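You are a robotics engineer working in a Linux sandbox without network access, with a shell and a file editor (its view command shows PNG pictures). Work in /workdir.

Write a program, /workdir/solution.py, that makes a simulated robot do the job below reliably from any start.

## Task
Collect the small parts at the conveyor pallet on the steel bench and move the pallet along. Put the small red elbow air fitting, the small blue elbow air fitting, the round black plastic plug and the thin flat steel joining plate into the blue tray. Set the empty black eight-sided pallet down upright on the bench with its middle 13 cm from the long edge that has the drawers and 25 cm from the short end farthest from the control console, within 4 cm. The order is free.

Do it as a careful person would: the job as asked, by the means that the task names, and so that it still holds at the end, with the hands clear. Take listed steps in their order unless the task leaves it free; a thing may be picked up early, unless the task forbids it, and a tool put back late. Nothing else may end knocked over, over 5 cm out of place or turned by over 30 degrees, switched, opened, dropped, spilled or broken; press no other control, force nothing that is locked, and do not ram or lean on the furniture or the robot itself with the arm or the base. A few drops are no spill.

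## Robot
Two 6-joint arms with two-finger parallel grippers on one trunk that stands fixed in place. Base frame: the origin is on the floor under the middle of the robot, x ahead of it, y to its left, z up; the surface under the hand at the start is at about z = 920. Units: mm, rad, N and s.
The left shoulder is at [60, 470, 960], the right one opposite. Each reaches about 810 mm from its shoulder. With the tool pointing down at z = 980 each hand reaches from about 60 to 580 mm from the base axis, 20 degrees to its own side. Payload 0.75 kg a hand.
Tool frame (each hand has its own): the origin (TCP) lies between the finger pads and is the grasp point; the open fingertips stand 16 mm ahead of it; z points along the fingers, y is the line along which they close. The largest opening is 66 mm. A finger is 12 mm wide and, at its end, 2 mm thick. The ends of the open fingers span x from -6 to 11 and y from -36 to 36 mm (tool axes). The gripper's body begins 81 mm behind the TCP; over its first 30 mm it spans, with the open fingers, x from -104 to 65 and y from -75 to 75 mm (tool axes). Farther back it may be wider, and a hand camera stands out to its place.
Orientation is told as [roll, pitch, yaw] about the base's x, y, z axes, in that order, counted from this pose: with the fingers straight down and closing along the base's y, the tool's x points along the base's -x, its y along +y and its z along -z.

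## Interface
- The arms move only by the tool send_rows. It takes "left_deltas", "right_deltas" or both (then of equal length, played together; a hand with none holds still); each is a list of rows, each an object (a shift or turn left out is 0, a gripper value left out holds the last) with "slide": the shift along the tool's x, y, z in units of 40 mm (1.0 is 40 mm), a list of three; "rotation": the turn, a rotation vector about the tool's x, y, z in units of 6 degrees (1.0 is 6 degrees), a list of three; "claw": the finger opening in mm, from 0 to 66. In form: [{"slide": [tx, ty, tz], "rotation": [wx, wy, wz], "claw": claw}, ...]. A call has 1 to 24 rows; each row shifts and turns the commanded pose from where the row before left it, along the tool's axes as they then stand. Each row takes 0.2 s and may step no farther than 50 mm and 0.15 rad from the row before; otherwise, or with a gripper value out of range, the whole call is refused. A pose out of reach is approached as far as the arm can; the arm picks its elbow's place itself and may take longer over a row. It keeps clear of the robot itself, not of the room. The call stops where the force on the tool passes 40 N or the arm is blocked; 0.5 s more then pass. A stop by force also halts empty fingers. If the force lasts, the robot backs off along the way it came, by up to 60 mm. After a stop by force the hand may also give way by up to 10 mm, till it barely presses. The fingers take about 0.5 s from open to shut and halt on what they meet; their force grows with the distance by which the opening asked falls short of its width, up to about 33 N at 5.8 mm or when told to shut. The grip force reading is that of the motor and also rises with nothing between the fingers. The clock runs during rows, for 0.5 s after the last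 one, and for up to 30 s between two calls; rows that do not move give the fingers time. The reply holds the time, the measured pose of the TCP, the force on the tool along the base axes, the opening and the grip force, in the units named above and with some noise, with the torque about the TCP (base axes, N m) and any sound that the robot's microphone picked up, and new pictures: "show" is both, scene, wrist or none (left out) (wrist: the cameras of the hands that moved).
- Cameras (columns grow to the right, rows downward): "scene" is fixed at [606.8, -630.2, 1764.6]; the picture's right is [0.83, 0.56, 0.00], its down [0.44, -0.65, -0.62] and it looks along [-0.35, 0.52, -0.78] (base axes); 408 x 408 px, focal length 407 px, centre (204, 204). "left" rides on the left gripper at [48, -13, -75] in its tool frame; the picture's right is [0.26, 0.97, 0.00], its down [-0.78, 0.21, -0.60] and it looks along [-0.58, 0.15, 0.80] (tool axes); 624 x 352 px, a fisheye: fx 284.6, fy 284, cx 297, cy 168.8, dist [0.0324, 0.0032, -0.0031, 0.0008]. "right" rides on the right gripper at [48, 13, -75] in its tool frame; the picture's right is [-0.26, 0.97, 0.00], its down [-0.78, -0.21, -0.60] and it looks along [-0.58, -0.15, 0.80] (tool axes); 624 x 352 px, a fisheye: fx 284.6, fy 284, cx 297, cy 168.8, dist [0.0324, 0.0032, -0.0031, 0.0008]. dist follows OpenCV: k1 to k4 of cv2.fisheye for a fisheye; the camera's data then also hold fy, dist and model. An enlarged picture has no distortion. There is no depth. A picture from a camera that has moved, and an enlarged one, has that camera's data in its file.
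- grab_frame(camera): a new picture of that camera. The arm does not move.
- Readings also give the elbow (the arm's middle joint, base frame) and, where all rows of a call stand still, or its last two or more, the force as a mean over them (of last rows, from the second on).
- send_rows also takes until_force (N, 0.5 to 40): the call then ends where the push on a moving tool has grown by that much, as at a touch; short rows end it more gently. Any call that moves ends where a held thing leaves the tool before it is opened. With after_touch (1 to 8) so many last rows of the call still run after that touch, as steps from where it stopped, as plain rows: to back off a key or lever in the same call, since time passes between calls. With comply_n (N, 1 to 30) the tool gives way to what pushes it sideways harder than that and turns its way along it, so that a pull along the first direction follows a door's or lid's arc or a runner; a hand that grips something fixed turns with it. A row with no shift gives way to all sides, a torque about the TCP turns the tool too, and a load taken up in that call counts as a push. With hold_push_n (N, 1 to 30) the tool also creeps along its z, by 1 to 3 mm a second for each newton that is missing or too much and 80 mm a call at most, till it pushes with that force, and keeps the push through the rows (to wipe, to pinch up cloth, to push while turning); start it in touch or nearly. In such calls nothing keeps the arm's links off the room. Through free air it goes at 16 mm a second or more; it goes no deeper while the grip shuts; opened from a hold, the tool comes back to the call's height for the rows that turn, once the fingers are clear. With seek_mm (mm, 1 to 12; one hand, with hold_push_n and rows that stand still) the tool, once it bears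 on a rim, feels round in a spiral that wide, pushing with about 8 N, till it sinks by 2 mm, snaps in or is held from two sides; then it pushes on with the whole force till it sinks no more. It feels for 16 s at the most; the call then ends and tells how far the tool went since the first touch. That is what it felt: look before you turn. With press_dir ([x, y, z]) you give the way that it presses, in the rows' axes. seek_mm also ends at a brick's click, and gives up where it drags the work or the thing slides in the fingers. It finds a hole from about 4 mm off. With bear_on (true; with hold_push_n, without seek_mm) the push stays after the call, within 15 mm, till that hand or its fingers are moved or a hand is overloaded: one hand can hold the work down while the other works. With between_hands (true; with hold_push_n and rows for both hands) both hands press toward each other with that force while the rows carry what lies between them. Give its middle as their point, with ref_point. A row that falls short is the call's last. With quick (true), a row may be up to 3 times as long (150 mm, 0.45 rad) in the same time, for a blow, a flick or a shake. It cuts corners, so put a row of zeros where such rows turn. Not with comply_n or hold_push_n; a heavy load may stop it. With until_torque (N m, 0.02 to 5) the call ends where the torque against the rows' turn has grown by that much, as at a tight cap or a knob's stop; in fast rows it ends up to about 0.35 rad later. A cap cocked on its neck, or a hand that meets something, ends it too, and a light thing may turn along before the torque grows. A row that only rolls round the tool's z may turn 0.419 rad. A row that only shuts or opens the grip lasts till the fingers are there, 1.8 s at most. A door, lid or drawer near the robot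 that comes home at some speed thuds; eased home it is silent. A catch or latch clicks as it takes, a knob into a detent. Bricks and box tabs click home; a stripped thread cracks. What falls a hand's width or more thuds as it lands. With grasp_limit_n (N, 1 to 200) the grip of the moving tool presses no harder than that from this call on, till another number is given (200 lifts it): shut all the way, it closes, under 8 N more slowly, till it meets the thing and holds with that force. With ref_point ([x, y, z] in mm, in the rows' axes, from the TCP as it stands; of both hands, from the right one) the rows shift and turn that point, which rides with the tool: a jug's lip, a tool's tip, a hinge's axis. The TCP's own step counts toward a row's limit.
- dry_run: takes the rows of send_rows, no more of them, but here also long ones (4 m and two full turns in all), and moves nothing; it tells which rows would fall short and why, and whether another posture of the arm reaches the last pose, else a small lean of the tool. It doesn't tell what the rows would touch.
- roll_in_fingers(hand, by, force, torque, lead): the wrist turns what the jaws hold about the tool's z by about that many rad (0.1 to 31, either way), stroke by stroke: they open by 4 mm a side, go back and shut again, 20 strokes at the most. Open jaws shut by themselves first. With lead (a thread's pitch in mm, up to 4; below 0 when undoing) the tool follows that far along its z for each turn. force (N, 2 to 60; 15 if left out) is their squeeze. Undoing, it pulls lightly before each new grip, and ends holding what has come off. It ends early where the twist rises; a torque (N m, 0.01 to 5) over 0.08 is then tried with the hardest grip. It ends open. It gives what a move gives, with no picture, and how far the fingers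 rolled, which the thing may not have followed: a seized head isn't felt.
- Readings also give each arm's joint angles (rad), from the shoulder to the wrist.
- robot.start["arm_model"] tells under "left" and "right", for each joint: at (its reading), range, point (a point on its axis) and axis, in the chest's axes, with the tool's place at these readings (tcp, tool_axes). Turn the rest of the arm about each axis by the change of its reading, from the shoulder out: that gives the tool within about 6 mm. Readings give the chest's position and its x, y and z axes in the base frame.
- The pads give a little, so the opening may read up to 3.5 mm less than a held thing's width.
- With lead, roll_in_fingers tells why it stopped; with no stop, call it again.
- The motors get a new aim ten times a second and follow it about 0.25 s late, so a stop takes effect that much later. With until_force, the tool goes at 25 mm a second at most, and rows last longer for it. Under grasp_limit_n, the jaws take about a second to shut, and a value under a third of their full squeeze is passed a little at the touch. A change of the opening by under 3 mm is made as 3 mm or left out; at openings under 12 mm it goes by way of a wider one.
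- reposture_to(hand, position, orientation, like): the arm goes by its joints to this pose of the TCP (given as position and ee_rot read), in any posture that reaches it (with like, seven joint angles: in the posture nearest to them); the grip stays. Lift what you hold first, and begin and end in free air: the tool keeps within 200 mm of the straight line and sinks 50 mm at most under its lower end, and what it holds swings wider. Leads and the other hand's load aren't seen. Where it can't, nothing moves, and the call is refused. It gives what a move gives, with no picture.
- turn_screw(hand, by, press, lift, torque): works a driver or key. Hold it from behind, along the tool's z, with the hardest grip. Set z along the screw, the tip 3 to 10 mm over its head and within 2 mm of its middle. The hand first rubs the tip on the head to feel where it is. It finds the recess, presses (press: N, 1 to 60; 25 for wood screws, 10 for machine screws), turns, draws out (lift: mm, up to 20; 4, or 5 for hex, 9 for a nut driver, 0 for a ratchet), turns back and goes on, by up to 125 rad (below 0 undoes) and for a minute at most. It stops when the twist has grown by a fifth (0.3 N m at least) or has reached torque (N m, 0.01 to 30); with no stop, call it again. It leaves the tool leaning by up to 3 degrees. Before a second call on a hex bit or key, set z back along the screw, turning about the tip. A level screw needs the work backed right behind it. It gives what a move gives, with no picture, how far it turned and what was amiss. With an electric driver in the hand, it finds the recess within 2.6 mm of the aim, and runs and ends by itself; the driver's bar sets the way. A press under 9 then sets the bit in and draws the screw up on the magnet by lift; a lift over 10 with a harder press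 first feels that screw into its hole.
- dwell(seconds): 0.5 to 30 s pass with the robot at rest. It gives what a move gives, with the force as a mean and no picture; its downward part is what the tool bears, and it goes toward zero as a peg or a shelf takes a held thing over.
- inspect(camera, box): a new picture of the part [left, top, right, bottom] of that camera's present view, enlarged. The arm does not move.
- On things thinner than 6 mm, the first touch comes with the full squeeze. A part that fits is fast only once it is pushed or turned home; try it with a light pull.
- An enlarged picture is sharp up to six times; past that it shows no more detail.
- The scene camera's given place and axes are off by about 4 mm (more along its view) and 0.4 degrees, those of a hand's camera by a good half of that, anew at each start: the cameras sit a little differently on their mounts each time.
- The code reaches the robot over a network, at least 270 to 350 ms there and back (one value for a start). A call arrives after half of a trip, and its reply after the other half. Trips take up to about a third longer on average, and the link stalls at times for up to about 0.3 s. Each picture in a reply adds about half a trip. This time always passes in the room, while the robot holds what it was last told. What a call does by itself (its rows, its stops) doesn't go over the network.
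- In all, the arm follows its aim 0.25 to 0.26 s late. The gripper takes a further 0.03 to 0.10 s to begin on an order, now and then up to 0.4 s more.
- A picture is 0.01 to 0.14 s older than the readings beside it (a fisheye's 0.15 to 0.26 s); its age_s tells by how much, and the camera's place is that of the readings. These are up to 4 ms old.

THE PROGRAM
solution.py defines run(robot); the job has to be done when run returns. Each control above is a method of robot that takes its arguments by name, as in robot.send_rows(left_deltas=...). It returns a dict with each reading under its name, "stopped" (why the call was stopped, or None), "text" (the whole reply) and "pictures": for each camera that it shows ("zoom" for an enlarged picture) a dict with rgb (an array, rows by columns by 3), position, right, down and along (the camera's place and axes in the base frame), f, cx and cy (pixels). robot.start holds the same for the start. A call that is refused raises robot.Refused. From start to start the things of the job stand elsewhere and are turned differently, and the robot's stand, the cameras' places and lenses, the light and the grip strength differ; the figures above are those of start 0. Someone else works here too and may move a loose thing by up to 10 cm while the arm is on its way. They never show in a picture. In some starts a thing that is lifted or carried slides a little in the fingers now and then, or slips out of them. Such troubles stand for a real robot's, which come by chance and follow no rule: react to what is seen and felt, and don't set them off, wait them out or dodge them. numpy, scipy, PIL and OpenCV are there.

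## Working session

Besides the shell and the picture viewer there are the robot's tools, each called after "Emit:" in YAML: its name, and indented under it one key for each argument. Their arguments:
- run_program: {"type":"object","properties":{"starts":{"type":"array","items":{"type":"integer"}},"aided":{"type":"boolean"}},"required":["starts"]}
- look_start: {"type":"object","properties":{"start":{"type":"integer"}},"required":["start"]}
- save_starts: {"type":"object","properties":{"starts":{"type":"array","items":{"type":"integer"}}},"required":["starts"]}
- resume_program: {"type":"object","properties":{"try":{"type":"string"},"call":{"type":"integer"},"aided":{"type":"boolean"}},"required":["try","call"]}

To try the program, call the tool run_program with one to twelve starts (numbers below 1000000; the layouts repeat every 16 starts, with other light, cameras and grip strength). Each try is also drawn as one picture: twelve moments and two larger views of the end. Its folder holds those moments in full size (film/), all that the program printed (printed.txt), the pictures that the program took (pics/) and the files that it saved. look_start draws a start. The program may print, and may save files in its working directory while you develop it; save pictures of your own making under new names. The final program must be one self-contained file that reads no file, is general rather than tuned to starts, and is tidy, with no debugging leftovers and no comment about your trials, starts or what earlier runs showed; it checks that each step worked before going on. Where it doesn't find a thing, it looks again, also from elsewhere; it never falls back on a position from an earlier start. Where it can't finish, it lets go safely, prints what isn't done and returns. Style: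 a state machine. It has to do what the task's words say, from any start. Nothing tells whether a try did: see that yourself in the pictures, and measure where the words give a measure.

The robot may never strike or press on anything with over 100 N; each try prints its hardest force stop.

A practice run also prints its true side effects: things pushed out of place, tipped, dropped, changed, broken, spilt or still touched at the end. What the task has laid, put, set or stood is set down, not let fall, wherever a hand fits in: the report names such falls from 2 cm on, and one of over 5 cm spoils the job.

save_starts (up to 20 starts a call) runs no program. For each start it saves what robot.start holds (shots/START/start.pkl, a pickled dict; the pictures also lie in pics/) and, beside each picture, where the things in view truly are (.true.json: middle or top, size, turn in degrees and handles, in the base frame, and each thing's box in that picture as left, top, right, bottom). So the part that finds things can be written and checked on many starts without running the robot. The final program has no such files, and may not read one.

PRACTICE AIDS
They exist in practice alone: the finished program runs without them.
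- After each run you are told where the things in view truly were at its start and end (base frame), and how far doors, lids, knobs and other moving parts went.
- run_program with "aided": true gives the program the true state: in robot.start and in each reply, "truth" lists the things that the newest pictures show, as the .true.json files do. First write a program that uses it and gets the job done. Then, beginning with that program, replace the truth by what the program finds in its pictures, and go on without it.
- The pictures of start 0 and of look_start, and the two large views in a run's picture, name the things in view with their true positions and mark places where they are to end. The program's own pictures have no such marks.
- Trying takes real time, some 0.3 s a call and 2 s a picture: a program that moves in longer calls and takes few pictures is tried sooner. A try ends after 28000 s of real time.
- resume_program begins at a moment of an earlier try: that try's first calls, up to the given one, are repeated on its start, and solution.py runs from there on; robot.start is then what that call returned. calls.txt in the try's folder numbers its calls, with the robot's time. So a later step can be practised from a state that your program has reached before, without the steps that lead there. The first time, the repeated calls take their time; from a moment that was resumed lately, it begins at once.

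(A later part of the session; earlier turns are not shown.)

```bash
cd /workdir; ls; wc -l src/*.py; cat build.sh; cat src/a_head.py
```

```text
build.sh
my
pics
runs
shots
solution.py
src
start0
  222 src/a_head.py
   63 src/b_tray.py
  109 src/c_calib.py
  164 src/d_shapes.py
   43 src/e_bench.py
  254 src/f_arm.py
  206 src/g_things.py
  334 src/h_job.py
 1395 total
cd /workdir; cat src/[a-z]_*.py > solution.py; [ "$1" = final ] || cat my/wrap.py >> solution.py; python -c "import ast;ast.parse(open('solution.py').read())"
"""Collects four small parts into the blue tray and moves the pallet along the bench.

Each arm first learns its true pose by looking at the tray from several sides. Every
thing is then found with the scene camera, measured with the hand's camera just before
it is gripped, carried low, set down and checked. Units: mm, rad, N; base frame.
"""
from collections import Counter, namedtuple
from functools import cache
from itertools import product

import cv2
import numpy as np
from scipy.ndimage import binary_erosion, maximum_filter1d, median_filter
from scipy.optimize import least_squares
from scipy.spatial.transform import Rotation

BENCH = 920.0                      # height of the bench top
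UP = np.array([0.0, 0.0, 1.0])
FINGERS_DOWN = np.diag([-1.0, 1.0, -1.0])
TIP = np.array([4.0, 0.0, 16.0])   # middle of the fingertips, tool frame
OPEN = 66.0
HOVER = 32.0                       # the last look at a thing is from this high over its grip
SAFE = 125.0                       # fingertips this high pass over all that is on the bench

TRAY_HALF = np.array([160.0, 110.0])
TRAY_WALL = np.array([[0.0, 19.0], [-1.5, 21.0], [-0.3, 3.0], [-2.5, 0.5]])  # outward, height
TRAY_FLOOR = 3.0


# ---------------------------------------------------------------- geometry

def turn(vector):
    """Rotation matrix of a rotation vector."""
    return cv2.Rodrigues(np.asarray(vector, float))[0]


def turn_between(first, second):
    """Rotation vector (base axes) that takes one orientation to another."""
    return Rotation.from_matrix(second @ first.T).as_rotvec()


def heading(angle):
    return np.array([np.cos(angle), np.sin(angle)])


def bearing(vector):
    return np.arctan2(vector[1], vector[0])


def wrap(angle, period=2 * np.pi):
    return (angle + period / 2) % period - period / 2


def at(xy, height):
    """The point at this height above the bench."""
    return np.array([xy[0], xy[1], BENCH + height])


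def to_local(pose, xy):
    """Points in the axes of a thing that stands at pose = (x, y, yaw)."""
    return (np.asarray(xy)[..., :2] - pose[:2]) @ turn(UP * pose[2])[:2, :2]


def to_world(pose, xy):
    return np.asarray(xy) @ turn(UP * pose[2])[:2, :2].T + pose[:2]


class Chain:
    """Kinematics of one arm, from the model that the robot gives."""

    JOINTS = [0, 1, 3, 4, 5, 6]

    def __init__(self, model, chest, chest_axes):
        axes = np.array(chest_axes).T
        self.zero = np.array(model['at'])[self.JOINTS]
        self.limits = np.array(model['range'])[self.JOINTS]
        self.points = np.array(model['point'])[self.JOINTS] @ axes.T + chest
        self.axes = np.array(model['axis'])[self.JOINTS] @ axes.T
        self.axes /= np.linalg.norm(self.axes, axis=1, keepdims=True)
        self.tcp = axes @ model['tcp'] + chest
        self.tool = Rotation.from_matrix(axes @ np.array(model['tool_axes']).T).as_matrix()

    def forward(self, q):
        """Position, orientation and Jacobian of the tool."""
        rot, shift, axes, points = np.eye(3), np.zeros(3), [], []
        for axis, point, angle in zip(self.axes, self.points, q - self.zero):
            axes.append(rot @ axis)
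            points.append(rot @ point + shift)
            rot = rot @ turn(axis * angle)
            shift = points[-1] - rot @ point
        position = rot @ self.tcp + shift
        axes = np.array(axes)
        return position, rot @ self.tool, np.vstack([np.cross(axes, position - points).T, axes.T])

    def inverse(self, position, rot, q):
        """Joint angles near q that reach the pose, or None."""
        q = np.array(q, float)
        for _ in range(30):
            here, now, jacobian = self.forward(q)
            error = np.r_[position - here, turn_between(now, rot)]
            if np.abs(error * [1, 1, 1, 300, 300, 300]).max() < 0.01:
                return q
            step = np.linalg.lstsq(jacobian, error, rcond=None)[0]
            q += step / max(1.0, np.abs(step).max() / 0.4)
        return None


# ---------------------------------------------------------------- pictures

class View:
    """A picture with the place and axes of its camera."""

    def __init__(self, picture):
        self.lens = picture
        self.position = np.array(picture['position'], float)
        axes = np.array([picture['right'], picture['down'], picture['along']], float).T
        self.axes = Rotation.from_matrix(axes).as_matrix()
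        self.fisheye = picture.get('model') == 'fisheye'
        self.focal = np.array([picture['f'], picture.get('fy', picture['f'])], float)
        self.centre = np.array([picture['cx'], picture['cy']], float) - 0.5
        self.rgb = balanced(picture['rgb'])
        self.free = np.ones(self.rgb.shape[:2], np.uint8)  # 0 where the view is hidden
        if self.fisheye:
            rows, columns = np.indices(self.free.shape)
            self.free[np.hypot(columns - self.centre[0], rows - self.centre[1]) > 1.07 * self.focal[0]] = 0

    def bend(self, angle):
        k = self.lens['dist']
        return angle * np.polyval([k[3], k[2], k[1], k[0], 1.0], angle * angle)

    def pixels(self, rays):
        """Pixels of directions given in the camera's axes."""
        if self.fisheye:
            side = np.hypot(rays[..., 0], rays[..., 1]) + 1e-9
            scale = self.bend(np.minimum(np.arctan2(side, rays[..., 2]), 1.6)) / side
        else:
            scale = 1.0 / np.maximum(rays[..., 2], 1e-3)
        return rays[..., :2] * scale[..., None] * self.focal + self.centre

    def project(self, points):
        return self.pixels((np.asarray(points) - self.position) @ self.axes)

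    def rays(self, pixels):
        """Unit directions, in the camera's axes, of pixels."""
        flat = (np.asarray(pixels, float) - self.centre) / self.focal
        radius = np.linalg.norm(flat, axis=-1, keepdims=True) + 1e-9
        if self.fisheye:
            angle = radius.copy()
            for _ in range(6):
                angle *= radius / self.bend(angle)
        else:
            angle = np.arctan(radius)
        return np.concatenate([flat / radius * np.sin(angle), np.cos(angle)], axis=-1)

    def ground(self, pixels, height):
        """Where the pixels' rays meet the level plane at this height above the bench."""
        rays = self.rays(pixels) @ self.axes.T
        reach = (BENCH + height - self.position[2]) / np.minimum(rays[..., 2:], -1e-3)
        return (self.position + rays * reach)[..., :2]


def balanced(rgb):
    """The picture as floats, with the camera's colour cast taken out."""
    rgb = np.asarray(rgb, np.float32)
    sample = rgb[::3, ::3].reshape(-1, 3)
    high, low = sample.max(axis=1), sample.min(axis=1)
    grey = sample[(low > 70) & (high < 250) & (high - low < 0.2 * high)]
    if len(grey) < 200:
        return rgb
    cast = np.median(grey / grey.mean(axis=1, keepdims=True), axis=0)
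    return np.minimum(rgb / cast, 255.0 / cast.max()).astype(np.float32)


def blobs(mask, least=1):
    """The connected parts of a mask with at least so many pixels, largest first."""
    count, labels, stats, _ = cv2.connectedComponentsWithStats(mask.astype(np.uint8))
    order = sorted(range(1, count), key=lambda i: -stats[i, cv2.CC_STAT_AREA])
    return [labels == i for i in order if stats[i, cv2.CC_STAT_AREA] >= least]


def grown(mask, by):
    size = 2 * int(round(abs(by))) + 1
    disc = cv2.getStructuringElement(cv2.MORPH_ELLIPSE, (size, size))
    return (cv2.dilate if by > 0 else cv2.erode)(mask.astype(np.uint8), disc) > 0


def middle(mask):
    return np.array([columns.mean(), rows.mean()])


def sample(image, pixels):
    pixels = np.asarray(pixels, np.float32)
    flat = pixels.reshape(len(pixels), -1, 2)
    values = cv2.remap(image, flat[..., 0], flat[..., 1], cv2.INTER_LINEAR)
    return values.reshape(pixels.shape[:-1] + image.shape[2:])


class Plan:
    """A view from straight above of a square at some height over the bench."""

    def __init__(self, view, centre, half, height, step):
        self.view, self.height, self.step = view, height, step
        self.corner = np.asarray(centre[:2], float) - half
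        side = np.arange(0, 2 * half, step)
        self.xy = np.stack(np.meshgrid(side, side), axis=-1) + self.corner
        pixels = view.project(np.dstack([self.xy, np.full(self.xy.shape[:2], BENCH + height)]))
        self.rgb = sample(view.rgb, pixels)
        self.seen = grown(sample(view.free.astype(np.float32), pixels) > 0.99, -2)

    def smooth(self, image, millimetres):
        return cv2.GaussianBlur(image.astype(np.float32), (0, 0), millimetres / self.step)

    def values(self, image, xy):
        return sample(image, (xy - self.corner) / self.step)

    def offsets(self, model, xy, yaw):
        """Where a thing's points (own axes, height over the bench) show, from its middle."""
        points = np.c_[to_world(np.r_[xy, yaw], model[:, :2]), BENCH + model[:, 2]]
        eye = self.view.position
        reach = (BENCH + self.height - eye[2]) / (points[:, 2:] - eye[2])
        return (eye + (points - eye) * reach)[:, :2] - xy
```

```bash
cd /workdir; cat src/b_tray.py src/c_calib.py
```

```text
# ---------------------------------------------------------------- the tray

def blue_mask(rgb):
    red, green, blue = np.moveaxis(cv2.GaussianBlur(rgb, (0, 0), 0.7), 2, 0)
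    return (blue - red > np.maximum(28, 0.19 * blue)) & (blue > green + 8)


def tray_outline(view, tray, count=90):
    """Rays (camera axes) to the rim of the blue patches that lie about the tray's pose."""
    mask = np.zeros(view.free.shape, bool)
    for blob in blobs(blue_mask(view.rgb) & (view.free > 0), 500):
        pixels = np.argwhere(blob)[::20, ::-1]
        inside = np.abs(to_local(tray, view.ground(pixels, 10))) < TRAY_HALF + 20
        if inside.all(axis=1).mean() > 0.5:
            mask |= blob
    contours = cv2.findContours(mask.astype(np.uint8), cv2.RETR_EXTERNAL, cv2.CHAIN_APPROX_NONE)[0]
    if not contours:
        return np.zeros((0, 3))
    pixels = np.vstack(contours)[:, 0]
    clear = grown(np.pad(view.free, 1), -4)[1:-1, 1:-1]
    pixels = pixels[clear[pixels[:, 1], pixels[:, 0]]]
    return view.rays(pixels[::max(5, len(pixels) // count)])


def outline_misfit(rays, position, tray):
    """Angle by which each ray (base axes) passes outside the tray's silhouette."""
    walls = np.array([heading(tray[2] + k * np.pi / 2) for k in range(4)])
    outward = np.tile(TRAY_HALF, 2)[:, None] + TRAY_WALL[:, 0] - (walls @ (position[:2] - tray[:2]))[:, None]
    limit = np.arctan2(outward, position[2] - BENCH - TRAY_WALL[:, 1]).max(axis=1)
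    across, down = rays[:, :2] @ walls.T, -rays[:, 2:]
    return (across * np.cos(limit) - down * np.sin(limit)).max(axis=1)


def fit_tray(view, tray):
    """The tray's pose near a guess, and the share of its outline that agrees with it."""
    rays = tray_outline(view, tray, 200) @ view.axes.T
    if len(rays) < 25:
        return tray, 0.0
    guess = tray

    def misfit(pose):
        return np.r_[outline_misfit(rays, view.position, pose) * view.focal[0], (pose - guess) / [20, 20, 0.1]]
    for scale in (10, 1.5):
        tray = least_squares(misfit, tray, loss='cauchy', f_scale=scale, x_scale=[1, 1, 0.01]).x
    return tray, np.mean(np.abs(misfit(tray)) < 2.5)


def find_tray(view):
    """The tray's pose (x, y, yaw) from a picture that shows most of it, or None."""
    fits = [(None, 0.45)]
    for blob in blobs(blue_mask(view.rgb) & (view.free > 0), 500)[:4]:
        points = view.ground(np.argwhere(blob)[::3, ::-1], 15).astype(np.float32)
        centre, size, angle = cv2.minAreaRect(points)
        if 200 < max(size) < 400 and 120 < min(size) < 280 and centre[0] > 200:
            fits += [fit_tray(view, np.r_[centre, np.radians(angle + quarter)]) for quarter in (0, 90)]
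    return max(fits, key=lambda fit: fit[1])[0]


def tray_depth(tray, xy):
    """How far points lie inside the tray's rim (below zero: outside)."""
    return (TRAY_HALF - np.abs(to_local(tray, xy))).min(axis=-1)


# ---------------------------------------------------------------- true pose of an arm

PIXEL = 1 / 284     # about the angle of one pixel of a hand's camera
TIP_CORNERS = np.array([TIP + [x, y, 0] for y in (-OPEN / 2, OPEN / 2) for x in (-4.7, 4.7)])


class Truing:
    """How an arm's true pose and its camera's differ from what the motors tell.

    The errors are six joint offsets, the sag of three joints under the arm's weight,
    a shift and a turn of the camera on its mount, and how far glare eats into an outline.
    """

    SPREAD = np.r_[[0.05] * 6, [0.006] * 3, [2.5] * 3, [0.004] * 3, 0.002]
    USUAL = np.r_[[0.0] * 6, -0.005, 0.0, 0.007, [0.0] * 6, 0.004]
    SAGGING = [1, 2, 4]

    def __init__(self, chain, tool, view):
        self.chain = chain
        position, rot = tool
        self.mount = rot.T @ (view.position - position), rot.T @ view.axes
        self.errors = self.USUAL.copy()

    def joints_of(self, view, near):
        """The joint angles that were read when a picture was taken."""
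        rot = view.axes @ self.mount[1].T
        return self.chain.inverse(view.position - rot @ self.mount[0], rot, near)

    def lever(self, q):
        """How much each sagging joint lifts the hand, as a measure of its load."""
        return self.chain.forward(q)[2][2, self.SAGGING] / 400

    def offsets(self, lever, errors):
        offsets = errors[:6].copy()
        offsets[self.SAGGING] -= errors[6:9] * lever
        return offsets

    def tool(self, q):
        """The tool's true pose at these read joint angles."""
        return self.chain.forward(q + self.offsets(self.lever(q), self.errors))[:2]

    def on_mount(self, errors):
        return self.mount[0] + errors[9:12], turn(errors[12:15]) @ self.mount[1]

    def camera(self, q, errors=None, lever=None):
        """The camera's true place and axes at these read joint angles."""
        if errors is None:
            errors, lever = self.errors, self.lever(q)
        position, rot, _ = self.chain.forward(q + self.offsets(lever, errors))
        shift, axes = self.on_mount(errors)
        return position + rot @ shift, rot @ axes

    def fit(self, sightings, tips, tray):
        """Fits the errors to the tray's outlines (joints, rays) and the fingertips' rays.

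        Gives the tray's pose and the share of each outline that agrees with the fit.
        """
        prior = np.r_[self.USUAL, tray]
        spread = np.r_[self.SPREAD, 6.0, 6.0, 0.015]
        levers = [self.lever(q) for q, _ in sightings]

        def outlines(x):
            cameras = [self.camera(q, x, lever) for (q, _), lever in zip(sightings, levers)]
            return [(outline_misfit(rays @ axes.T, position, x[-3:]) + x[15]) / PIXEL
                    for (_, rays), (position, axes) in zip(sightings, cameras)]

        def misfit(x, scale):
            edges = np.concatenate(outlines(x))
            shift, axes = self.on_mount(x)
            corners = (TIP_CORNERS - shift) @ axes
            corners /= np.linalg.norm(corners, axis=1, keepdims=True)
            return np.r_[0.4 * np.sign(edges) * np.sqrt(np.log1p((edges / scale) ** 2)),
                         (corners - tips).ravel() / PIXEL, (x - prior) / spread]

        x = prior.copy()
        for scale in (30, 10, 3, 1):
            x = least_squares(misfit, x, args=(scale,), x_scale=spread, max_nfev=25).x
        self.errors = x[:-3]
        return x[-3:], [np.mean(np.abs(edges) < 2) if len(edges) else 0 for edges in outlines(x)]

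    def fingertips(self, view):
        """Rays (camera axes) to the four corners of the open fingertips, or None."""
        shift, axes = self.mount
        step = 0.2
        x, y = np.meshgrid(np.arange(-12, 20, step), np.arange(-48, 48, step))
        points = np.dstack([x, y, np.full(x.shape, TIP[2])])
        shade = cv2.GaussianBlur(sample(view.rgb.max(axis=2), view.pixels((points - shift) @ axes)), (0, 0), 1)
        corners = []
        for corner in TIP_CORNERS:
            inward = -np.sign(corner[1])
            own = y * inward < -20
            finger = np.median(shade[own & (y * inward < -43) & (np.abs(x) < 3)])
            behind = np.percentile(shade[own & (y * inward > -26)], 5)
            if behind < 1.5 * finger + 10:
                return None
            dark = grown(grown(own & (shade < (finger + behind) / 2), -3), 3)
            found = blobs(dark, 1000)
            if not found:
                return None
            reach = y * inward + x * (0.5 if corner[0] > TIP[0] else -0.25)
            edge = points[found[0]][np.argsort(reach[found[0]])[-3:]].mean(axis=0)
            corners.append(edge)
        shape = np.array(corners) - TIP_CORNERS
        if np.abs(shape - shape.mean(axis=0)).max() > 2.5:
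            return None
        rays = (corners - shift) @ axes
        return rays / np.linalg.norm(rays, axis=1, keepdims=True)
```

```bash
cd /workdir; cat src/d_shapes.py src/e_bench.py
```

```text
# ---------------------------------------------------------------- shapes of the things

OTHER = 9           # a part of a shape whose looks don't count
PALLET_CORNERS = np.array([[69, 31], [31, 69], [-31, 69], [-69, 31],
                           [-69, -31], [-31, -69], [31, -69], [69, -31]], float)
STUDS = [31.5 * heading(np.radians(15 + 60 * k)) for k in range(6)]


def solid(inside, low, high, part, step):
    """Points (x, y, height, part) on the skin of the body where inside(x, y, height) holds."""
    axes = [np.arange(a - step, b + 1.5 * step, step) for a, b in zip(low, high)]
    grid = np.stack(np.meshgrid(*axes, indexing='ij'), axis=-1)
    filled = inside(*np.moveaxis(grid, -1, 0)) & np.all((grid > np.array(low) - 0.01) & (grid < np.array(high) + 0.01), -1)
    skin = grid[filled & ~binary_erosion(filled)]
    return np.c_[skin, np.full(len(skin), part)]


def rod(axis, centre, span, radius, part, step=0.3):
    """A cylinder along one axis, about a centre given in the other two."""
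    others = [k for k in range(3) if k != axis]
    low, high = np.full(3, float(span[0])), np.full(3, float(span[1]))
    low[others], high[others] = np.subtract(centre, radius), np.add(centre, radius)
    return solid(lambda *p: np.hypot(p[others[0]] - centre[0], p[others[1]] - centre[1]) <= radius,
                 low, high, part, step)


def ramp(value, none, full):
    return np.clip((value - none) / (full - none), 0, 1).astype(np.float32)


def colours(plan):
    """The picture's channels, each as a share of the pixel's brightness."""
    return np.moveaxis(plan.rgb / (plan.rgb.max(axis=2, keepdims=True) + 20), 2, 0)


def brassy(plan):
    red, green, blue = colours(plan)
    return ramp(np.minimum(green - blue, 3 * (red - green) + 0.2), 0.1, 0.25)


def reddish(plan):
    red, green, blue = colours(plan)
    return ramp(red - green - np.abs(green - blue), 0.05, 0.25)


def lone_brass(plan):
    """Brass with no red beside it: all that tells the blue fitting from the tray."""
    return brassy(plan) * ~grown(grown(reddish(plan) > 0.8, -1.5 / plan.step), 20 / plan.step)


def bluish(plan):
    red, _, blue = colours(plan)
    return ramp(blue - red, 0.12, 0.32)


def dark(plan):
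    """Small patches that are much darker than their surroundings."""
    shade = plan.smooth(plan.rgb.max(axis=2), 0.4)
    size = 2 * int(22 / plan.step) + 1
    around = cv2.morphologyEx(shade, cv2.MORPH_CLOSE, np.ones((size, size), np.uint8))
    return ramp(shade / (around + 1), 0.72, 0.48)


def edges(plan):
    shade = plan.smooth(np.log(plan.rgb[..., 0] + 20), 0.7 * plan.step)
    slope = np.hypot(*np.gradient(shade))
    floor = np.median(slope[plan.seen]) if plan.seen.any() else 0
    return ramp(slope, 2 * floor, 2 * floor + 0.02)


def creases(plan):
    """Sharp steps in brightness, faint ones too, as on a black thing."""
    slope = np.hypot(*np.gradient(plan.smooth(np.log(plan.rgb.mean(axis=2) + 5), 0.7))) / plan.step
    return ramp(slope / (plan.smooth(slope, 2.0) + 0.01), 0.7, 1.4)


class Shape:
    """What a thing looks like: points on its skin, and a look and a level for each numbered part."""

    def __init__(self, parts, looks, period, band, shown=0.85, handed=False):
        points = np.vstack(parts)
        self.points = points[np.argsort(points[:, 2], kind='stable')]
        self.looks, self.period, self.band = looks, period, band
        self.shown = shown      # a part scores in full when this share of it is in sight
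        self.hands = (1, -1) if handed else (1,)
        self.level = max(level for _, level in looks)
        self.radius = np.linalg.norm(points[:, :2], axis=1).max()

    def kernel(self, plan, part, pose, base):
        """Weights that compare a part's place with a band around it."""
        xy = self.points[:, :2] * [1, pose[3]]
        offsets = plan.offsets(np.c_[xy, self.points[:, 2] + base], pose[:2], pose[2]) / plan.step
        half = int(np.abs(offsets).max() + self.band / plan.step) + 2
        cells = np.round(offsets).astype(int) + half
        drawing = np.zeros((2 * half + 1, 2 * half + 1), np.uint8)
        drawing[cells[:, 1], cells[:, 0]] = self.points[:, 3]
        inside = drawing == part
        band = grown(inside, self.band / plan.step) & (drawing == 0)
        return (inside / max(inside.sum(), 1) - band / band.sum()).astype(np.float32)

    def best(self, view, centre, reach, step, poses, base, count=1):
        """The best places within reach of a centre for any of the poses (yaw, hand), with scores."""
        parts = []
        for part, (look, level) in enumerate(self.looks, 1):
            plan = Plan(view, centre, reach + self.radius + 2 * self.band + 10, base + level, step)
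            seen = plan.seen.astype(np.float32)
            image = look(plan).astype(np.float32) * seen
            if image.sum() * step ** 2 < 20:
                return
            kernels = [self.kernel(plan, part, np.r_[centre[:2], pose], base) for pose in poses]
            parts.append([cv2.filter2D(image, -1, kernel)
                          / np.maximum(cv2.filter2D(seen, -1, np.maximum(kernel, 0)), self.shown) for kernel in kernels])
        scores = (np.min(parts, axis=0) + np.mean(parts, axis=0)) / 2
        which, scores = scores.argmax(axis=0), scores.max(axis=0)
        scores[np.abs(plan.xy - centre[:2]).max(axis=2) > reach] = -1
        for _ in range(count):
            peak = np.unravel_index(scores.argmax(), scores.shape)
            yield scores[peak], np.r_[plan.xy[peak], poses[which[peak]]]
            scores[np.linalg.norm(plan.xy - plan.xy[peak], axis=2) < self.radius] = -1

    def search(self, view, centre, reach, base=0.0, count=1):
        """The best matches within reach of a centre, as (score, [x, y, yaw, hand])."""
        coarse = min(np.radians(10), 6 / self.radius)
        poses = [(yaw, hand) for yaw in np.arange(0, self.period, coarse) for hand in self.hands]
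        found = []
        for score, pose in self.best(view, centre, reach, 1.0, poses, base, count):
            if score > 0.1:
                turns = np.linspace(-coarse, coarse, 11) if self.period > coarse else [0]
                found += self.best(view, pose, 4, 0.5, [(pose[2] + a, pose[3]) for a in turns], base)
        return sorted(found, key=lambda match: -match[0])


def fitting_shape(looks):
    """Part 1 is the brass hexagon and thread, part 2 the coloured elbow."""
    parts = [rod(1, (-7, 7.3), (-8.5, -3.3), 7.0, 1), rod(1, (-7, 7.3), (-15.5, -8.5), 4.75, 1),
             rod(0, (8.3, 7.3), (-10.5, 9.5), 6.75, 2), rod(1, (-7, 7.3), (-3, 8.3), 5.75, 2),
             rod(0, (8.3, 7.3), (9.8, 13.5), 7.4, OTHER)]
    return Shape(parts, [(look, 7.3) for look in looks], 2 * np.pi, 3.0, handed=True)


def plug_shape():
    return Shape([rod(2, (0, 0), (0, 6), 11.65, 1)], [(dark, 6.0)], 0.1, 3.0)


def plate_shape():
    def frame(part, test):
        return solid(test, (-13.5, -32.5, 3), (13.5, 32.5, 3), part, 0.3)
    parts = [frame(OTHER, lambda x, y, h: h > 0),
             frame(1, lambda x, y, h: (np.abs(np.abs(x) - 11) < 1) & (np.abs(y) < 29)),
             frame(2, lambda x, y, h: (np.abs(np.abs(y) - 30) < 1) & (np.abs(x) < 10))]
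    return Shape(parts, [(edges, 3.0)] * 2, np.pi, 6.0)


def pallet_shape():
    def rim(x, y, h):
        return np.abs(np.maximum(np.maximum(np.abs(x), np.abs(y)) - 69, (np.abs(x) + np.abs(y) - 100) / 1.414)) < 1.2

    def studs(x, y, h):
        return np.abs(np.min([np.hypot(x - a, y - b) for a, b in STUDS], axis=0) - 8) < 0.9
    parts = [solid(rim, (-71, -71, 30), (71, 71, 30), 1, 0.3), solid(studs, (-42, -42, 52), (42, 42, 52), 2, 0.3),
             rod(2, (0, 0), (40, 60), 16, OTHER)]
    return Shape(parts, [(creases, 30.0), (creases, 52.0)], np.pi, 4.0, shown=0.45)


# ---------------------------------------------------------------- the bench

def first_edge(view, start, outward, span):
    """The first sharp, straight line met on the way outward from a point on the bench.

    It is looked for across a span (left of the way) and given as (distance, skew), or None.
    """
    step = 1.5
    along, across = np.meshgrid(np.arange(0, 480, step), np.arange(*span, 3.0))
    skews = np.radians(np.arange(-6, 6.1, 0.5))
    shade = np.log(view.rgb + 10)
    strengths = []
    for skew in skews:
        xy = to_world(np.r_[start, outward], np.dstack([along - across * np.tan(skew), across]))
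        pixels = view.project(np.dstack([xy, np.full(along.shape, BENCH)]))
        seen = grown(sample(view.free.astype(np.float32), pixels) > 0.99, -3)
        strip = cv2.blur(sample(shade, pixels), (1, 3))
        jump = np.roll(strip, 2, axis=1) - np.roll(strip, -2, axis=1)
        jump = np.ma.median(np.ma.array(jump, mask=np.dstack([~seen] * 3)), axis=0).filled(0)
        jump -= median_filter(jump, (15, 1))
        strengths.append(np.abs(jump).max(axis=1) * (seen.mean(axis=0) > 0.35))
    strengths = np.array(strengths)[:, 3:-3]
    sharp = np.flatnonzero(strengths.max(axis=0) > 0.03)
    if not len(sharp):
        return None
    near = strengths[:, sharp[0]:sharp[0] + 10]
    skew, place = np.unravel_index(near.argmax(), near.shape)
    return (3 + sharp[0] + place) * step, skews[skew]


def bench_corner(view, start):
    """The corner of the bench's front edge and its left end, as (x, y, yaw), or None."""
    end = first_edge(view, start, np.pi / 2, (-110, 50))
    if end is None:
        return None
    start = start + [0, end[0]]
    front = first_edge(view, start, np.pi, (15, 175))
    if front is None:
        return None
    yaw = (end[1] + front[1]) / 2
    return np.r_[start - front[0] * heading(yaw), yaw]
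```

```bash
cd /workdir; cat src/f_arm.py
```

```text
# ---------------------------------------------------------------- an arm

class Trouble(Exception):
    """A step did not work."""


WRIST = 200.0       # from the TCP back to the wrist's middle
FINGER_HULL = np.array([[-5, -3, 19], [13, -3, 19], [13, 5, 19], [-12, -4, -62], [21, 30, -38],
                        [27, 60, -45], [-10, 90, -62], [-30, 50, -74]], float)


def posture(yaw, lean=(0.0, 0.0)):
    """The tool turned by yaw, its fingers leaning along a level vector (rad)."""
    return turn([lean[1], -lean[0], 0.0]) @ turn(UP * yaw) @ FINGERS_DOWN


def attitude(rot):
    """Yaw and lean of an orientation: the inverse of posture."""
    lean = heading(bearing(rot[:, 2])) * np.arccos(np.clip(-rot[2, 2], -1, 1))
    return bearing(-(turn([-lean[1], lean[0], 0.0]) @ rot)[:, 0]), lean


@cache
def hand_points(opening):
    """Points on the fingers, the gripper's body and its camera, from the fingertips' middle."""
    fingers = [[x, side * (opening / 2 + out), z] for side in (-1, 1) for x in (-1, 4, 9)
               for z, thick in ((16, 2), (8, 6), (0, 10), (-10, 15), (-22, 21), (-36, 44))
               for out in (0, thick / 2, thick)]
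    body = [[x, y, -81] for x in np.linspace(-104, 65, 14) for y in np.linspace(-75, 75, 13)]
    camera = [[x, y, -62] for x in (35, 50, 65) for y in np.linspace(-36, 36, 7)]
    return np.array(fingers + body + camera, float) - TIP


def enlarge(robot, camera, whole, pixel, half):
    """An enlarged picture of a square that is kept within the camera's whole picture."""
    size = np.array(whole.free.shape[::-1])
    half = min(half, size.min() / 2)
    pixel = np.clip(pixel, half, size - half)
    box = [int(v) for v in np.r_[pixel - half, pixel + half]]
    return View(robot.inspect(camera=camera, box=box)['pictures']['zoom'])


class Arm:
    """One arm. Poses are true ones: the middle of the fingertips, and the tool's axes."""

    def __init__(self, robot, name):
        start = robot.start
        self.robot, self.name = robot, name
        self.side = 1 if name == 'left' else -1
        self.chain = Chain(start['arm_model'][name], start['chest position'], start['chest axes'])
        self.shoulder = self.chain.points[1]
        self.whole = View(start['pictures'][name])
        self.command = self.reading(start)
        self.truing = Truing(self.chain, self.command, self.whole)
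        self.trued = self.parked = False
        self.held = None            # the width of what the fingers hold
        self.note(start)

    # ---- readings

    def reading(self, reply):
        rot = Rotation.from_euler('xyz', reply[self.name + '_ee_rot']).as_matrix()
        return np.array(reply[self.name + '_position'], float), rot @ FINGERS_DOWN

    def note(self, reply):
        told = np.array(reply[self.name + '_joint angles'])[Chain.JOINTS]
        exact = self.chain.inverse(*self.reading(reply), told)
        self.joints = told if exact is None else exact
        self.width = reply[self.name + '_grip_width']
        position, self.rot = self.truing.tool(self.joints)
        self.tip = position + self.rot @ TIP
        if reply['stopped']:
            self.command = self.reading(reply)
        if self.held and self.width < 0.5 * self.held:
            self.held = None
            raise Trouble('it slipped out of the fingers')

    def rest(self):
        self.note(self.robot.dwell(seconds=0.5))

    def view(self, point=None, reach=0.0):
        """The camera's whole picture, or an enlarged one of what lies within reach of a point."""
        self.rest()
        if point is None:
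            view = View(self.robot.grab_frame(camera=self.name)['pictures'][self.name])
        else:
            eye, axes = self.truing.camera(self.joints)
            half = self.whole.focal[0] * reach / np.linalg.norm(point - eye)
            view = enlarge(self.robot, self.name, self.whole, self.whole.pixels((point - eye) @ axes), half)
        joints = self.truing.joints_of(view, self.joints)
        self.joints = self.joints if joints is None else joints
        view.position, view.axes = self.truing.camera(self.joints)
        shift, axes = self.truing.on_mount(self.truing.errors)
        for side in (-1, 1):
            hull = (FINGER_HULL + [0, self.width / 2, 0]) * [1, side, 1]
            pixels = np.clip(view.pixels((hull - shift) @ axes), -20000, 20000).astype(np.int32)
            cv2.fillConvexPoly(view.free, cv2.convexHull(pixels), 0)
        return view

    # ---- reach

    def outward(self, point):
        return bearing(point[:2] - self.shoulder[:2])

    def strain(self, tip, rot):
        """How awkward a pose is: 0 at ease, 1 or more near the arm's limits, inf beyond."""
        stretch = np.linalg.norm(tip - rot @ (TIP + [0, 0, WRIST]) - self.shoulder)
        twist = abs(wrap(bearing(rot[:, 1]) - np.pi / 2 - self.outward(tip)))
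        if stretch > 592 or twist > 2.7:
            return np.inf
        return (max(0.0, stretch - 520) / 50) ** 2 + (twist / 3) ** 2

    def solve(self, tip, rot):
        """The joint readings at a true pose, or None where the arm can't take it."""
        out = self.outward(tip)
        guess = [out, 0.3, 1.3, 0.0, 1.4, wrap(out - attitude(rot)[0])]
        true = self.chain.inverse(tip - rot @ TIP, rot, guess)
        if true is None:
            return None
        joints = true - self.truing.offsets(self.truing.lever(true), self.truing.errors)
        low, high = self.chain.limits.T
        return joints if np.all((joints > low + 0.05) & (joints < high - 0.05)) else None

    def order(self, tip, rot):
        """The pose to command for a true pose."""
        joints = self.solve(tip, rot)
        if joints is None:
            raise Trouble(f'the {self.name} arm does not reach {np.round(tip)}')
        return self.chain.forward(joints)[:2]

    def viewpoint(self, point, distance, twist):
        """A pose, leaning no more than it must, from which the camera sees a point clearly."""
        out = self.outward(point)
        for lean in np.arange(0.0, 0.85, 0.1):
            rot = posture(out + twist, lean * heading(out))
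            tip = point - rot @ [-30, 0, distance]
            tip[2] = max(tip[2], BENCH + SAFE)
            if self.strain(tip, rot) < 0.6 and self.solve(tip, rot) is not None:
                return tip, rot
        return None

    # ---- motion

    def between(self, first, last, pace):
        """Poses along the straight way from one pose to another, the wrist turning the open way."""
        ends = []
        for position, rot in (first, last):
            yaw, lean = attitude(rot)
            out = self.outward(position)
            ends.append(np.r_[position, out + wrap(yaw - out), lean])
        change = ends[1] - ends[0]
        count = max(np.linalg.norm(change[:3]) / pace, (abs(change[3]) + np.linalg.norm(change[4:])) * 185 / pace, 1)
        return [(p[:3], posture(p[3], p[4:])) for p in np.linspace(*ends, int(np.ceil(count)) + 1)[1:]]

    def send(self, orders, **more):
        """Plays commanded poses as rows. Gives False if the robot stopped on the way."""
        for first in range(0, len(orders), 24):
            rows = []
            for position, rot in orders[first:first + 24]:
                here, now = self.command
                rows.append({'slide': (now.T @ (position - here) / 40).tolist(),
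                             'rotation': (np.degrees(now.T @ turn_between(now, rot)) / 6).tolist(), **more})
                self.command = position, rot
            reply = self.robot.send_rows(**{self.name + '_deltas': rows})
            self.note(reply)
            if reply['stopped']:
                return False
        return True

    def follow(self, poses, pace=24.0):
        """Goes through true poses. Joint friction can pass for a touch, so one stop is no block."""
        self.parked = False
        orders = [self.order(*pose) for pose in poses]
        for _ in range(5):
            before = self.tip
            legs = zip([self.command] + orders, orders)
            if self.send([pose for first, last in legs for pose in self.between(first, last, pace)]):
                return
            if pace < 10 and np.linalg.norm(self.tip - before) < 8:
                break
            nearest = np.argmin([np.linalg.norm(order[0] - self.command[0]) for order in orders])
            orders, pace = orders[nearest:], min(pace, 9.0)
        raise Trouble(f'the {self.name} arm is blocked')

    def rise(self, height=SAFE):
        """Draws the hand up, and in as far as its reach demands, till the tips are this high."""
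        if self.tip[2] > BENCH + height - 12:
            return
        tip = at(self.tip, height)
        while self.strain(tip, self.rot) > 2 and np.linalg.norm(tip[:2] - self.tip[:2]) < 50:
            tip[:2] -= 8 * heading(self.outward(tip))
        self.follow([(self.tip + 0.35 * (tip[2] - self.tip[2]) * UP, self.rot), (tip, self.rot)])

    def travel(self, tip, rot):
        """Goes to a pose by a way that passes over everything on the bench."""
        self.rise()
        self.follow([(tip, rot)])

    def park(self):
        if not self.parked:
            out = self.side * 0.8
            self.rise()
            self.follow([(at(self.shoulder[:2] + 240 * heading(out / 4), 220), posture(out / 4)),
                         (at(self.shoulder[:2] + 230 * heading(out), 220), posture(out))])
            self.parked = True

    def nudge(self, shift, rot, **more):
        """Shifts the command by a small vector and turns it by what is missing to rot."""
        twist = turn_between(self.rot, rot)
        twist *= 0.7 * min(1.0, 0.1 / (np.linalg.norm(twist) + 1e-9))
        position, now = self.command
        turned = turn(twist) @ now
        return self.send([(position + shift + (now - turned) @ TIP, turned)], **more)

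    def settle(self, tip, rot, within=0.8):
        """Takes out what the soft joints leave of a move, in the level and in the turn."""
        for _ in range(8):
            error = (tip - self.tip) * [1, 1, 0]
            if np.linalg.norm(error) < within and np.linalg.norm(turn_between(self.rot, rot)) < 0.025:
                break
            self.nudge(np.clip(0.8 * error, -15, 15), rot)

    def glide(self, poses):
        """Goes through close poses two at a time, and makes up for the soft joints' sag on the way."""
        sag = 10.0
        for leg in [poses[:1]] + [poses[first:first + 2] for first in range(1, len(poses), 2)]:
            for _ in range(4):
                self.follow([(tip + sag * UP, rot) for tip, rot in leg], 15.0)
                leg = leg[-1:]
                low = leg[0][0][2] - self.tip[2]
                sag = np.clip(sag + 0.8 * low, -10, 40)
                if low < 4:
                    break

    def lower(self, tip, rot):
        """Goes down to a pose, or till the hand is borne. Gives the height that is left."""
        lost = 0.0
        for _ in range(30):
            error = tip - self.tip
            if error[2] > -0.8 or lost > (4.5 if error[2] > -5 else 15):
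                break
            step = np.clip(0.6 * error[2], -10.0, -2.5)
            before = self.tip[2]
            if not self.nudge(np.r_[np.clip(0.5 * error[:2], -2, 2), step], rot):
                break
            sunk = before - self.tip[2]
            lost = lost - step - sunk if sunk < -0.25 * step else 0.0
        return self.tip[2] - tip[2]

    def fingers(self, opening):
        self.held = None
        self.send([self.command], claw=float(min(opening, OPEN)))
```

```bash
cd /workdir; cat src/g_things.py
```

```text
# ---------------------------------------------------------------- the things and their grips

# place and angle (of the closing line) in the thing's axes; contact and tips are heights
Grip = namedtuple('Grip', 'place angle width opening contact tips rolls cost')
Hold = namedtuple('Hold', 'tip rot lean roll grip')
LEANS = (0.0, 0.1, -0.1, 0.2, -0.2, 0.3, -0.3, 0.45, -0.45, 0.6, -0.6, 0.75, -0.75)
ROLLS = (0.0, 0.12, -0.12)


class Thing:
    """A thing of the job, with what is known of it."""

    def __init__(self, name, shape, sure, grips, bulk, steps, stiff):
        self.name, self.shape, self.grips = name, shape, grips
        self.sure = sure        # least score of a match in a hand's picture
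        self.bulk = bulk        # points that bound it
        self.steps = steps      # (radius, top) of cylinders that hold it
        self.stiff = stiff      # cost of gripping it, or setting it down, aslant
        self.in_tray = shape    # its shape against the tray's blue
        self.pose = None        # x, y, yaw, hand
        self.base = 0.0         # height of what it lies on
        self.leads = []         # places where it may be
        self.done = False

    def points(self):
        xy = to_world(self.pose, self.bulk[:, :2] * [1, self.pose[3]])
        return np.c_[xy, BENCH + self.base + self.bulk[:, 2]]

    def move(self, first, last):
        """Notes that the hand took it from one hold to another."""
        swing = last.rot @ first.rot.T
        middle = last.tip + swing @ (at(self.pose, self.base) - first.tip)
        self.pose = np.r_[middle[:2], self.pose[2] + attitude(last.rot)[0] - attitude(first.rot)[0], self.pose[3]]
        self.base, self.leads = 0.0, [middle[:2]]

    def holds(self):
        """The ways to grip it where it lies, each with its cost."""
        for grip, flip, lean in product(self.grips, (0, np.pi), LEANS):
            place = to_world(self.pose, np.multiply(grip.place, [1, self.pose[3]]))
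            yaw = self.pose[2] + self.pose[3] * grip.angle + np.pi / 2 + flip
            for roll in grip.rolls:
                rot = hand_turn(yaw, lean, roll)
                tips = grip.tips + 4.7 * abs(np.sin(lean)) + 0.5 * grip.width * abs(roll)
                tip = at(place, self.base + grip.contact) + rot[:, 2] * (grip.contact - max(tips, 1)) / -rot[2, 2]
                tip[2] = BENCH + self.base + tips
                yield grip.cost + self.stiff * abs(lean) + 8 * abs(roll), Hold(tip, rot, lean, roll, grip)


def hand_turn(yaw, lean, roll):
    """The tool leaning about its closing line, and that line rolled out of the level."""
    return posture(yaw, lean * heading(yaw) + roll * heading(yaw + np.pi / 2))


def make_fitting(name, colour):
    shape = fitting_shape([brassy, colour])
    grips = [Grip((0.5, 7.5), 0.0, 26.0, 44.0, 7.3, 2.5, ROLLS, 0.0),
             Grip((-6.5, -0.2), np.pi / 2, 30.5, 48.0, 7.3, 2.5, ROLLS, 0.4)]
    return Thing(name, shape, 0.5, grips, shape.points[::200, :3], [(20, 15)], 1.5)


def make_parts():
    plug, plate = plug_shape(), plate_shape()
    round_grips = [Grip((0, 0), angle, 23.3, 42.0, 3.0, -1.5, ROLLS, 0.0) for angle in np.arange(0, np.pi, 0.2)]
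    flat_grips = [Grip((0, 0), 0.0, 22.0, 40.0, 2.0, -3.0, [0.0], 0.0),
                  Grip((0, 0), np.pi / 2, 60.0, OPEN, 2.0, -3.0, [0.0], 5.0)]
    blue = make_fitting('the blue fitting', bluish)
    blue.in_tray = fitting_shape([lone_brass])
    return [Thing('the plastic plug', plug, 0.68, round_grips, plug.points[::150, :3], [(13, 6)], 3.0),
            Thing('the joining plate', plate, 0.58, flat_grips, plate.points[::150, :3] * [1, 1, 0], [(32, 3)], 4.0),
            blue, make_fitting('the red fitting', reddish)]


def make_pallet():
    """It is gripped by the boss in its middle, with the fingers between the studs."""
    grips = [Grip((0, 0), np.radians(angle), 34.0, 42.0, 49.0, 44.0, [0.0], 0.0) for angle in (45, 105, 165)]
    bulk = np.array([np.r_[77 * heading(angle), 0] for angle in np.arange(0, 2 * np.pi, 0.2)])
    return Thing('the pallet', pallet_shape(), 0.27, grips, bulk, [(76, 30), (42, 52), (17, 64)], 5.0)


class Bench:
    """What stands on the bench, and plans that keep clear of it."""

    def __init__(self):
        self.parts, self.pallet = make_parts(), make_pallet()
        self.things = self.parts + [self.pallet]
        self.tray = None
        self.goal = None        # where the pallet belongs

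    def support(self, thing, xy):
        """The height of what a thing would lie on at this place."""
        if thing is not self.pallet and self.pallet.pose is not None:
            away = np.linalg.norm(xy[:2] - self.pallet.pose[:2])
            for radius, top in reversed(self.pallet.steps):
                if away < radius:
                    return float(top)
        return 0.0

    def matches(self, view, thing, centre, reach, count=1):
        """What looks like the thing within reach of a centre: (score, pose, base), best first."""
        guises = [(thing.shape, 0.0)]
        if thing is not self.pallet:
            if thing.in_tray is not thing.shape and tray_depth(self.tray, centre) > -reach:
                guises.append((thing.in_tray, 0.0))
            if thing is self.parts[-1] and self.pallet.pose is not None:
                away = np.linalg.norm(centre[:2] - self.pallet.pose[:2])
                guises += [(thing.shape, top) for radius, top in self.pallet.steps if away < radius + 1.5 * reach]
        found = []
        for shape, base in guises:
            for score, pose in shape.search(view, centre, reach, base, count):
                fitting = shape is thing.shape or tray_depth(self.tray, pose) > 0
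                if fitting and self.support(thing, pose) == base:
                    found.append((score, pose, base))
        return sorted(found, key=lambda match: -match[0])

    def move_tray(self, tray):
        """Notes the tray's new pose. What lies in it has gone along."""
        tray[2] = self.tray[2] + wrap(tray[2] - self.tray[2], np.pi)
        for part in self.parts:
            if part.done:
                part.pose[:2] = to_world(tray, to_local(self.tray, part.pose))
                part.leads = [part.pose[:2].copy()]
        self.tray = tray

    def arrived(self, thing):
        if thing is self.pallet:
            return np.linalg.norm(thing.pose[:2] - self.goal) < 14
        return thing.base == 0 and tray_depth(self.tray, thing.pose) > 8

    def shortfall(self, points, margin, moved, above=0.0):
        """By how much points must rise to clear the tray's wall and the other things."""
        tops = np.where(np.abs(tray_depth(self.tray, points) - 2) < 3 + margin, 22.0, -np.inf)
        for thing in self.things:
            if thing is not moved and thing.pose is not None:
                away = np.linalg.norm(points[:, :2] - thing.pose[:2], axis=1)
                for radius, top in thing.steps:
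                    if thing.base + top > above:
                        tops = np.where(away < radius + margin, np.maximum(tops, thing.base + top), tops)
        return (BENCH + tops + margin - points[:, 2]).max()

    def choose(self, arm, thing, options, above=0.0):
        """The cheapest of these holds that the arm reaches with room for the hand, or None."""
        costed = []
        for cost, hold in options:
            cost += arm.strain(hold.tip + HOVER * UP, hold.rot)
            if np.isfinite(cost):
                costed.append((cost, hold))
        costed.sort(key=lambda option: option[0])
        for margin, limit in ((8, 2.5), (4, 6.0), (1, np.inf)):
            for cost, hold in costed:
                if cost > limit:
                    break
                own = hand_points(hold.grip.opening)
                hand = own @ hold.rot.T + hold.tip
                if (hand[own[:, 2] < -60, 2].min() > BENCH + 10 + margin
                        and self.shortfall(hand, margin, thing, above) <= 0
                        and all(arm.solve(hold.tip + lift * UP, hold.rot) is not None for lift in (0, HOVER))):
                    return hold
        return None

    def plan_grip(self, arm, thing):
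        return self.choose(arm, thing, thing.holds(), thing.base)

    def plan_tray(self, arm, thing, hold):
        """How the hand that holds a part sets it down on a free place in the tray."""
        load = (thing.points() - hold.tip) @ hold.rot
        ends = np.array([[x, y * hold.grip.opening / 2, 0] for x in (-5, 5) for y in (-1, 1)])
        others = [part.pose[:2] for part in self.parts if part is not thing and part.pose is not None]
        grid = product(*[np.linspace(33 - half, half - 33, int(half / 12)) for half in TRAY_HALF])
        options = []
        for spot in to_world(self.tray, list(grid)):
            room = min([np.linalg.norm(spot - other) for other in others] + [np.inf])
            if room < 55:
                continue
            cost = (np.linalg.norm(spot - thing.pose[:2]) / 400 + max(0, 55 - tray_depth(self.tray, spot)) / 45
                    + max(0, 80 - room) / 40)
            for twist, lean in product((0, 0.6, -0.6, 1.2, -1.2, np.pi - 0.6, 0.6 - np.pi), LEANS):
                rot = hand_turn(arm.outward(spot) + twist, lean, hold.roll)
                turned = load @ rot.T
                tip = np.r_[spot - turned[:, :2].mean(axis=0), BENCH + TRAY_FLOOR]
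                tip[2] -= min(turned[:, 2].min(), (ends @ rot.T)[:, 2].min())
                if tray_depth(self.tray, turned + tip).min() > 12:
                    options.append((cost + 2 * thing.stiff * abs(lean - hold.lean),
                                    hold._replace(tip=tip, rot=rot, lean=lean)))
        return self.choose(arm, thing, options)

    def plan_goal(self, arm, hold):
        """How the hand that holds the pallet sets it down at its goal, turned as little as will do."""
        options = []
        for angle in np.arange(-1.5, 1.6, 0.25):
            swing = turn(UP * angle)
            tip = at(self.goal, 0) + swing @ (hold.tip - at(self.pallet.pose, 0))
            options.append((2 * abs(angle), hold._replace(tip=tip, rot=swing @ hold.rot)))
        return self.choose(arm, self.pallet, options)

    def plan_way(self, arm, thing, hold, end):
        """Poses that carry a thing from one hold to another, low but clear of all in between."""
        load = (thing.points() - hold.tip) @ hold.rot
        points = np.vstack([load, hand_points(hold.grip.width)])
        least = 14.0 if thing is self.pallet else 30.0
        level = [(at(each.tip, 0), each.rot) for each in (hold, end)]
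        poses = [level[0]] + arm.between(*level, 14.0)
        lifts = [max(least - (load @ rot.T)[:, 2].min(), self.shortfall(points @ rot.T + tip, 16, thing))
                 for tip, rot in poses]
        return [(tip + lift * UP, rot) for (tip, rot), lift in zip(poses, maximum_filter1d(lifts, 3))]
```

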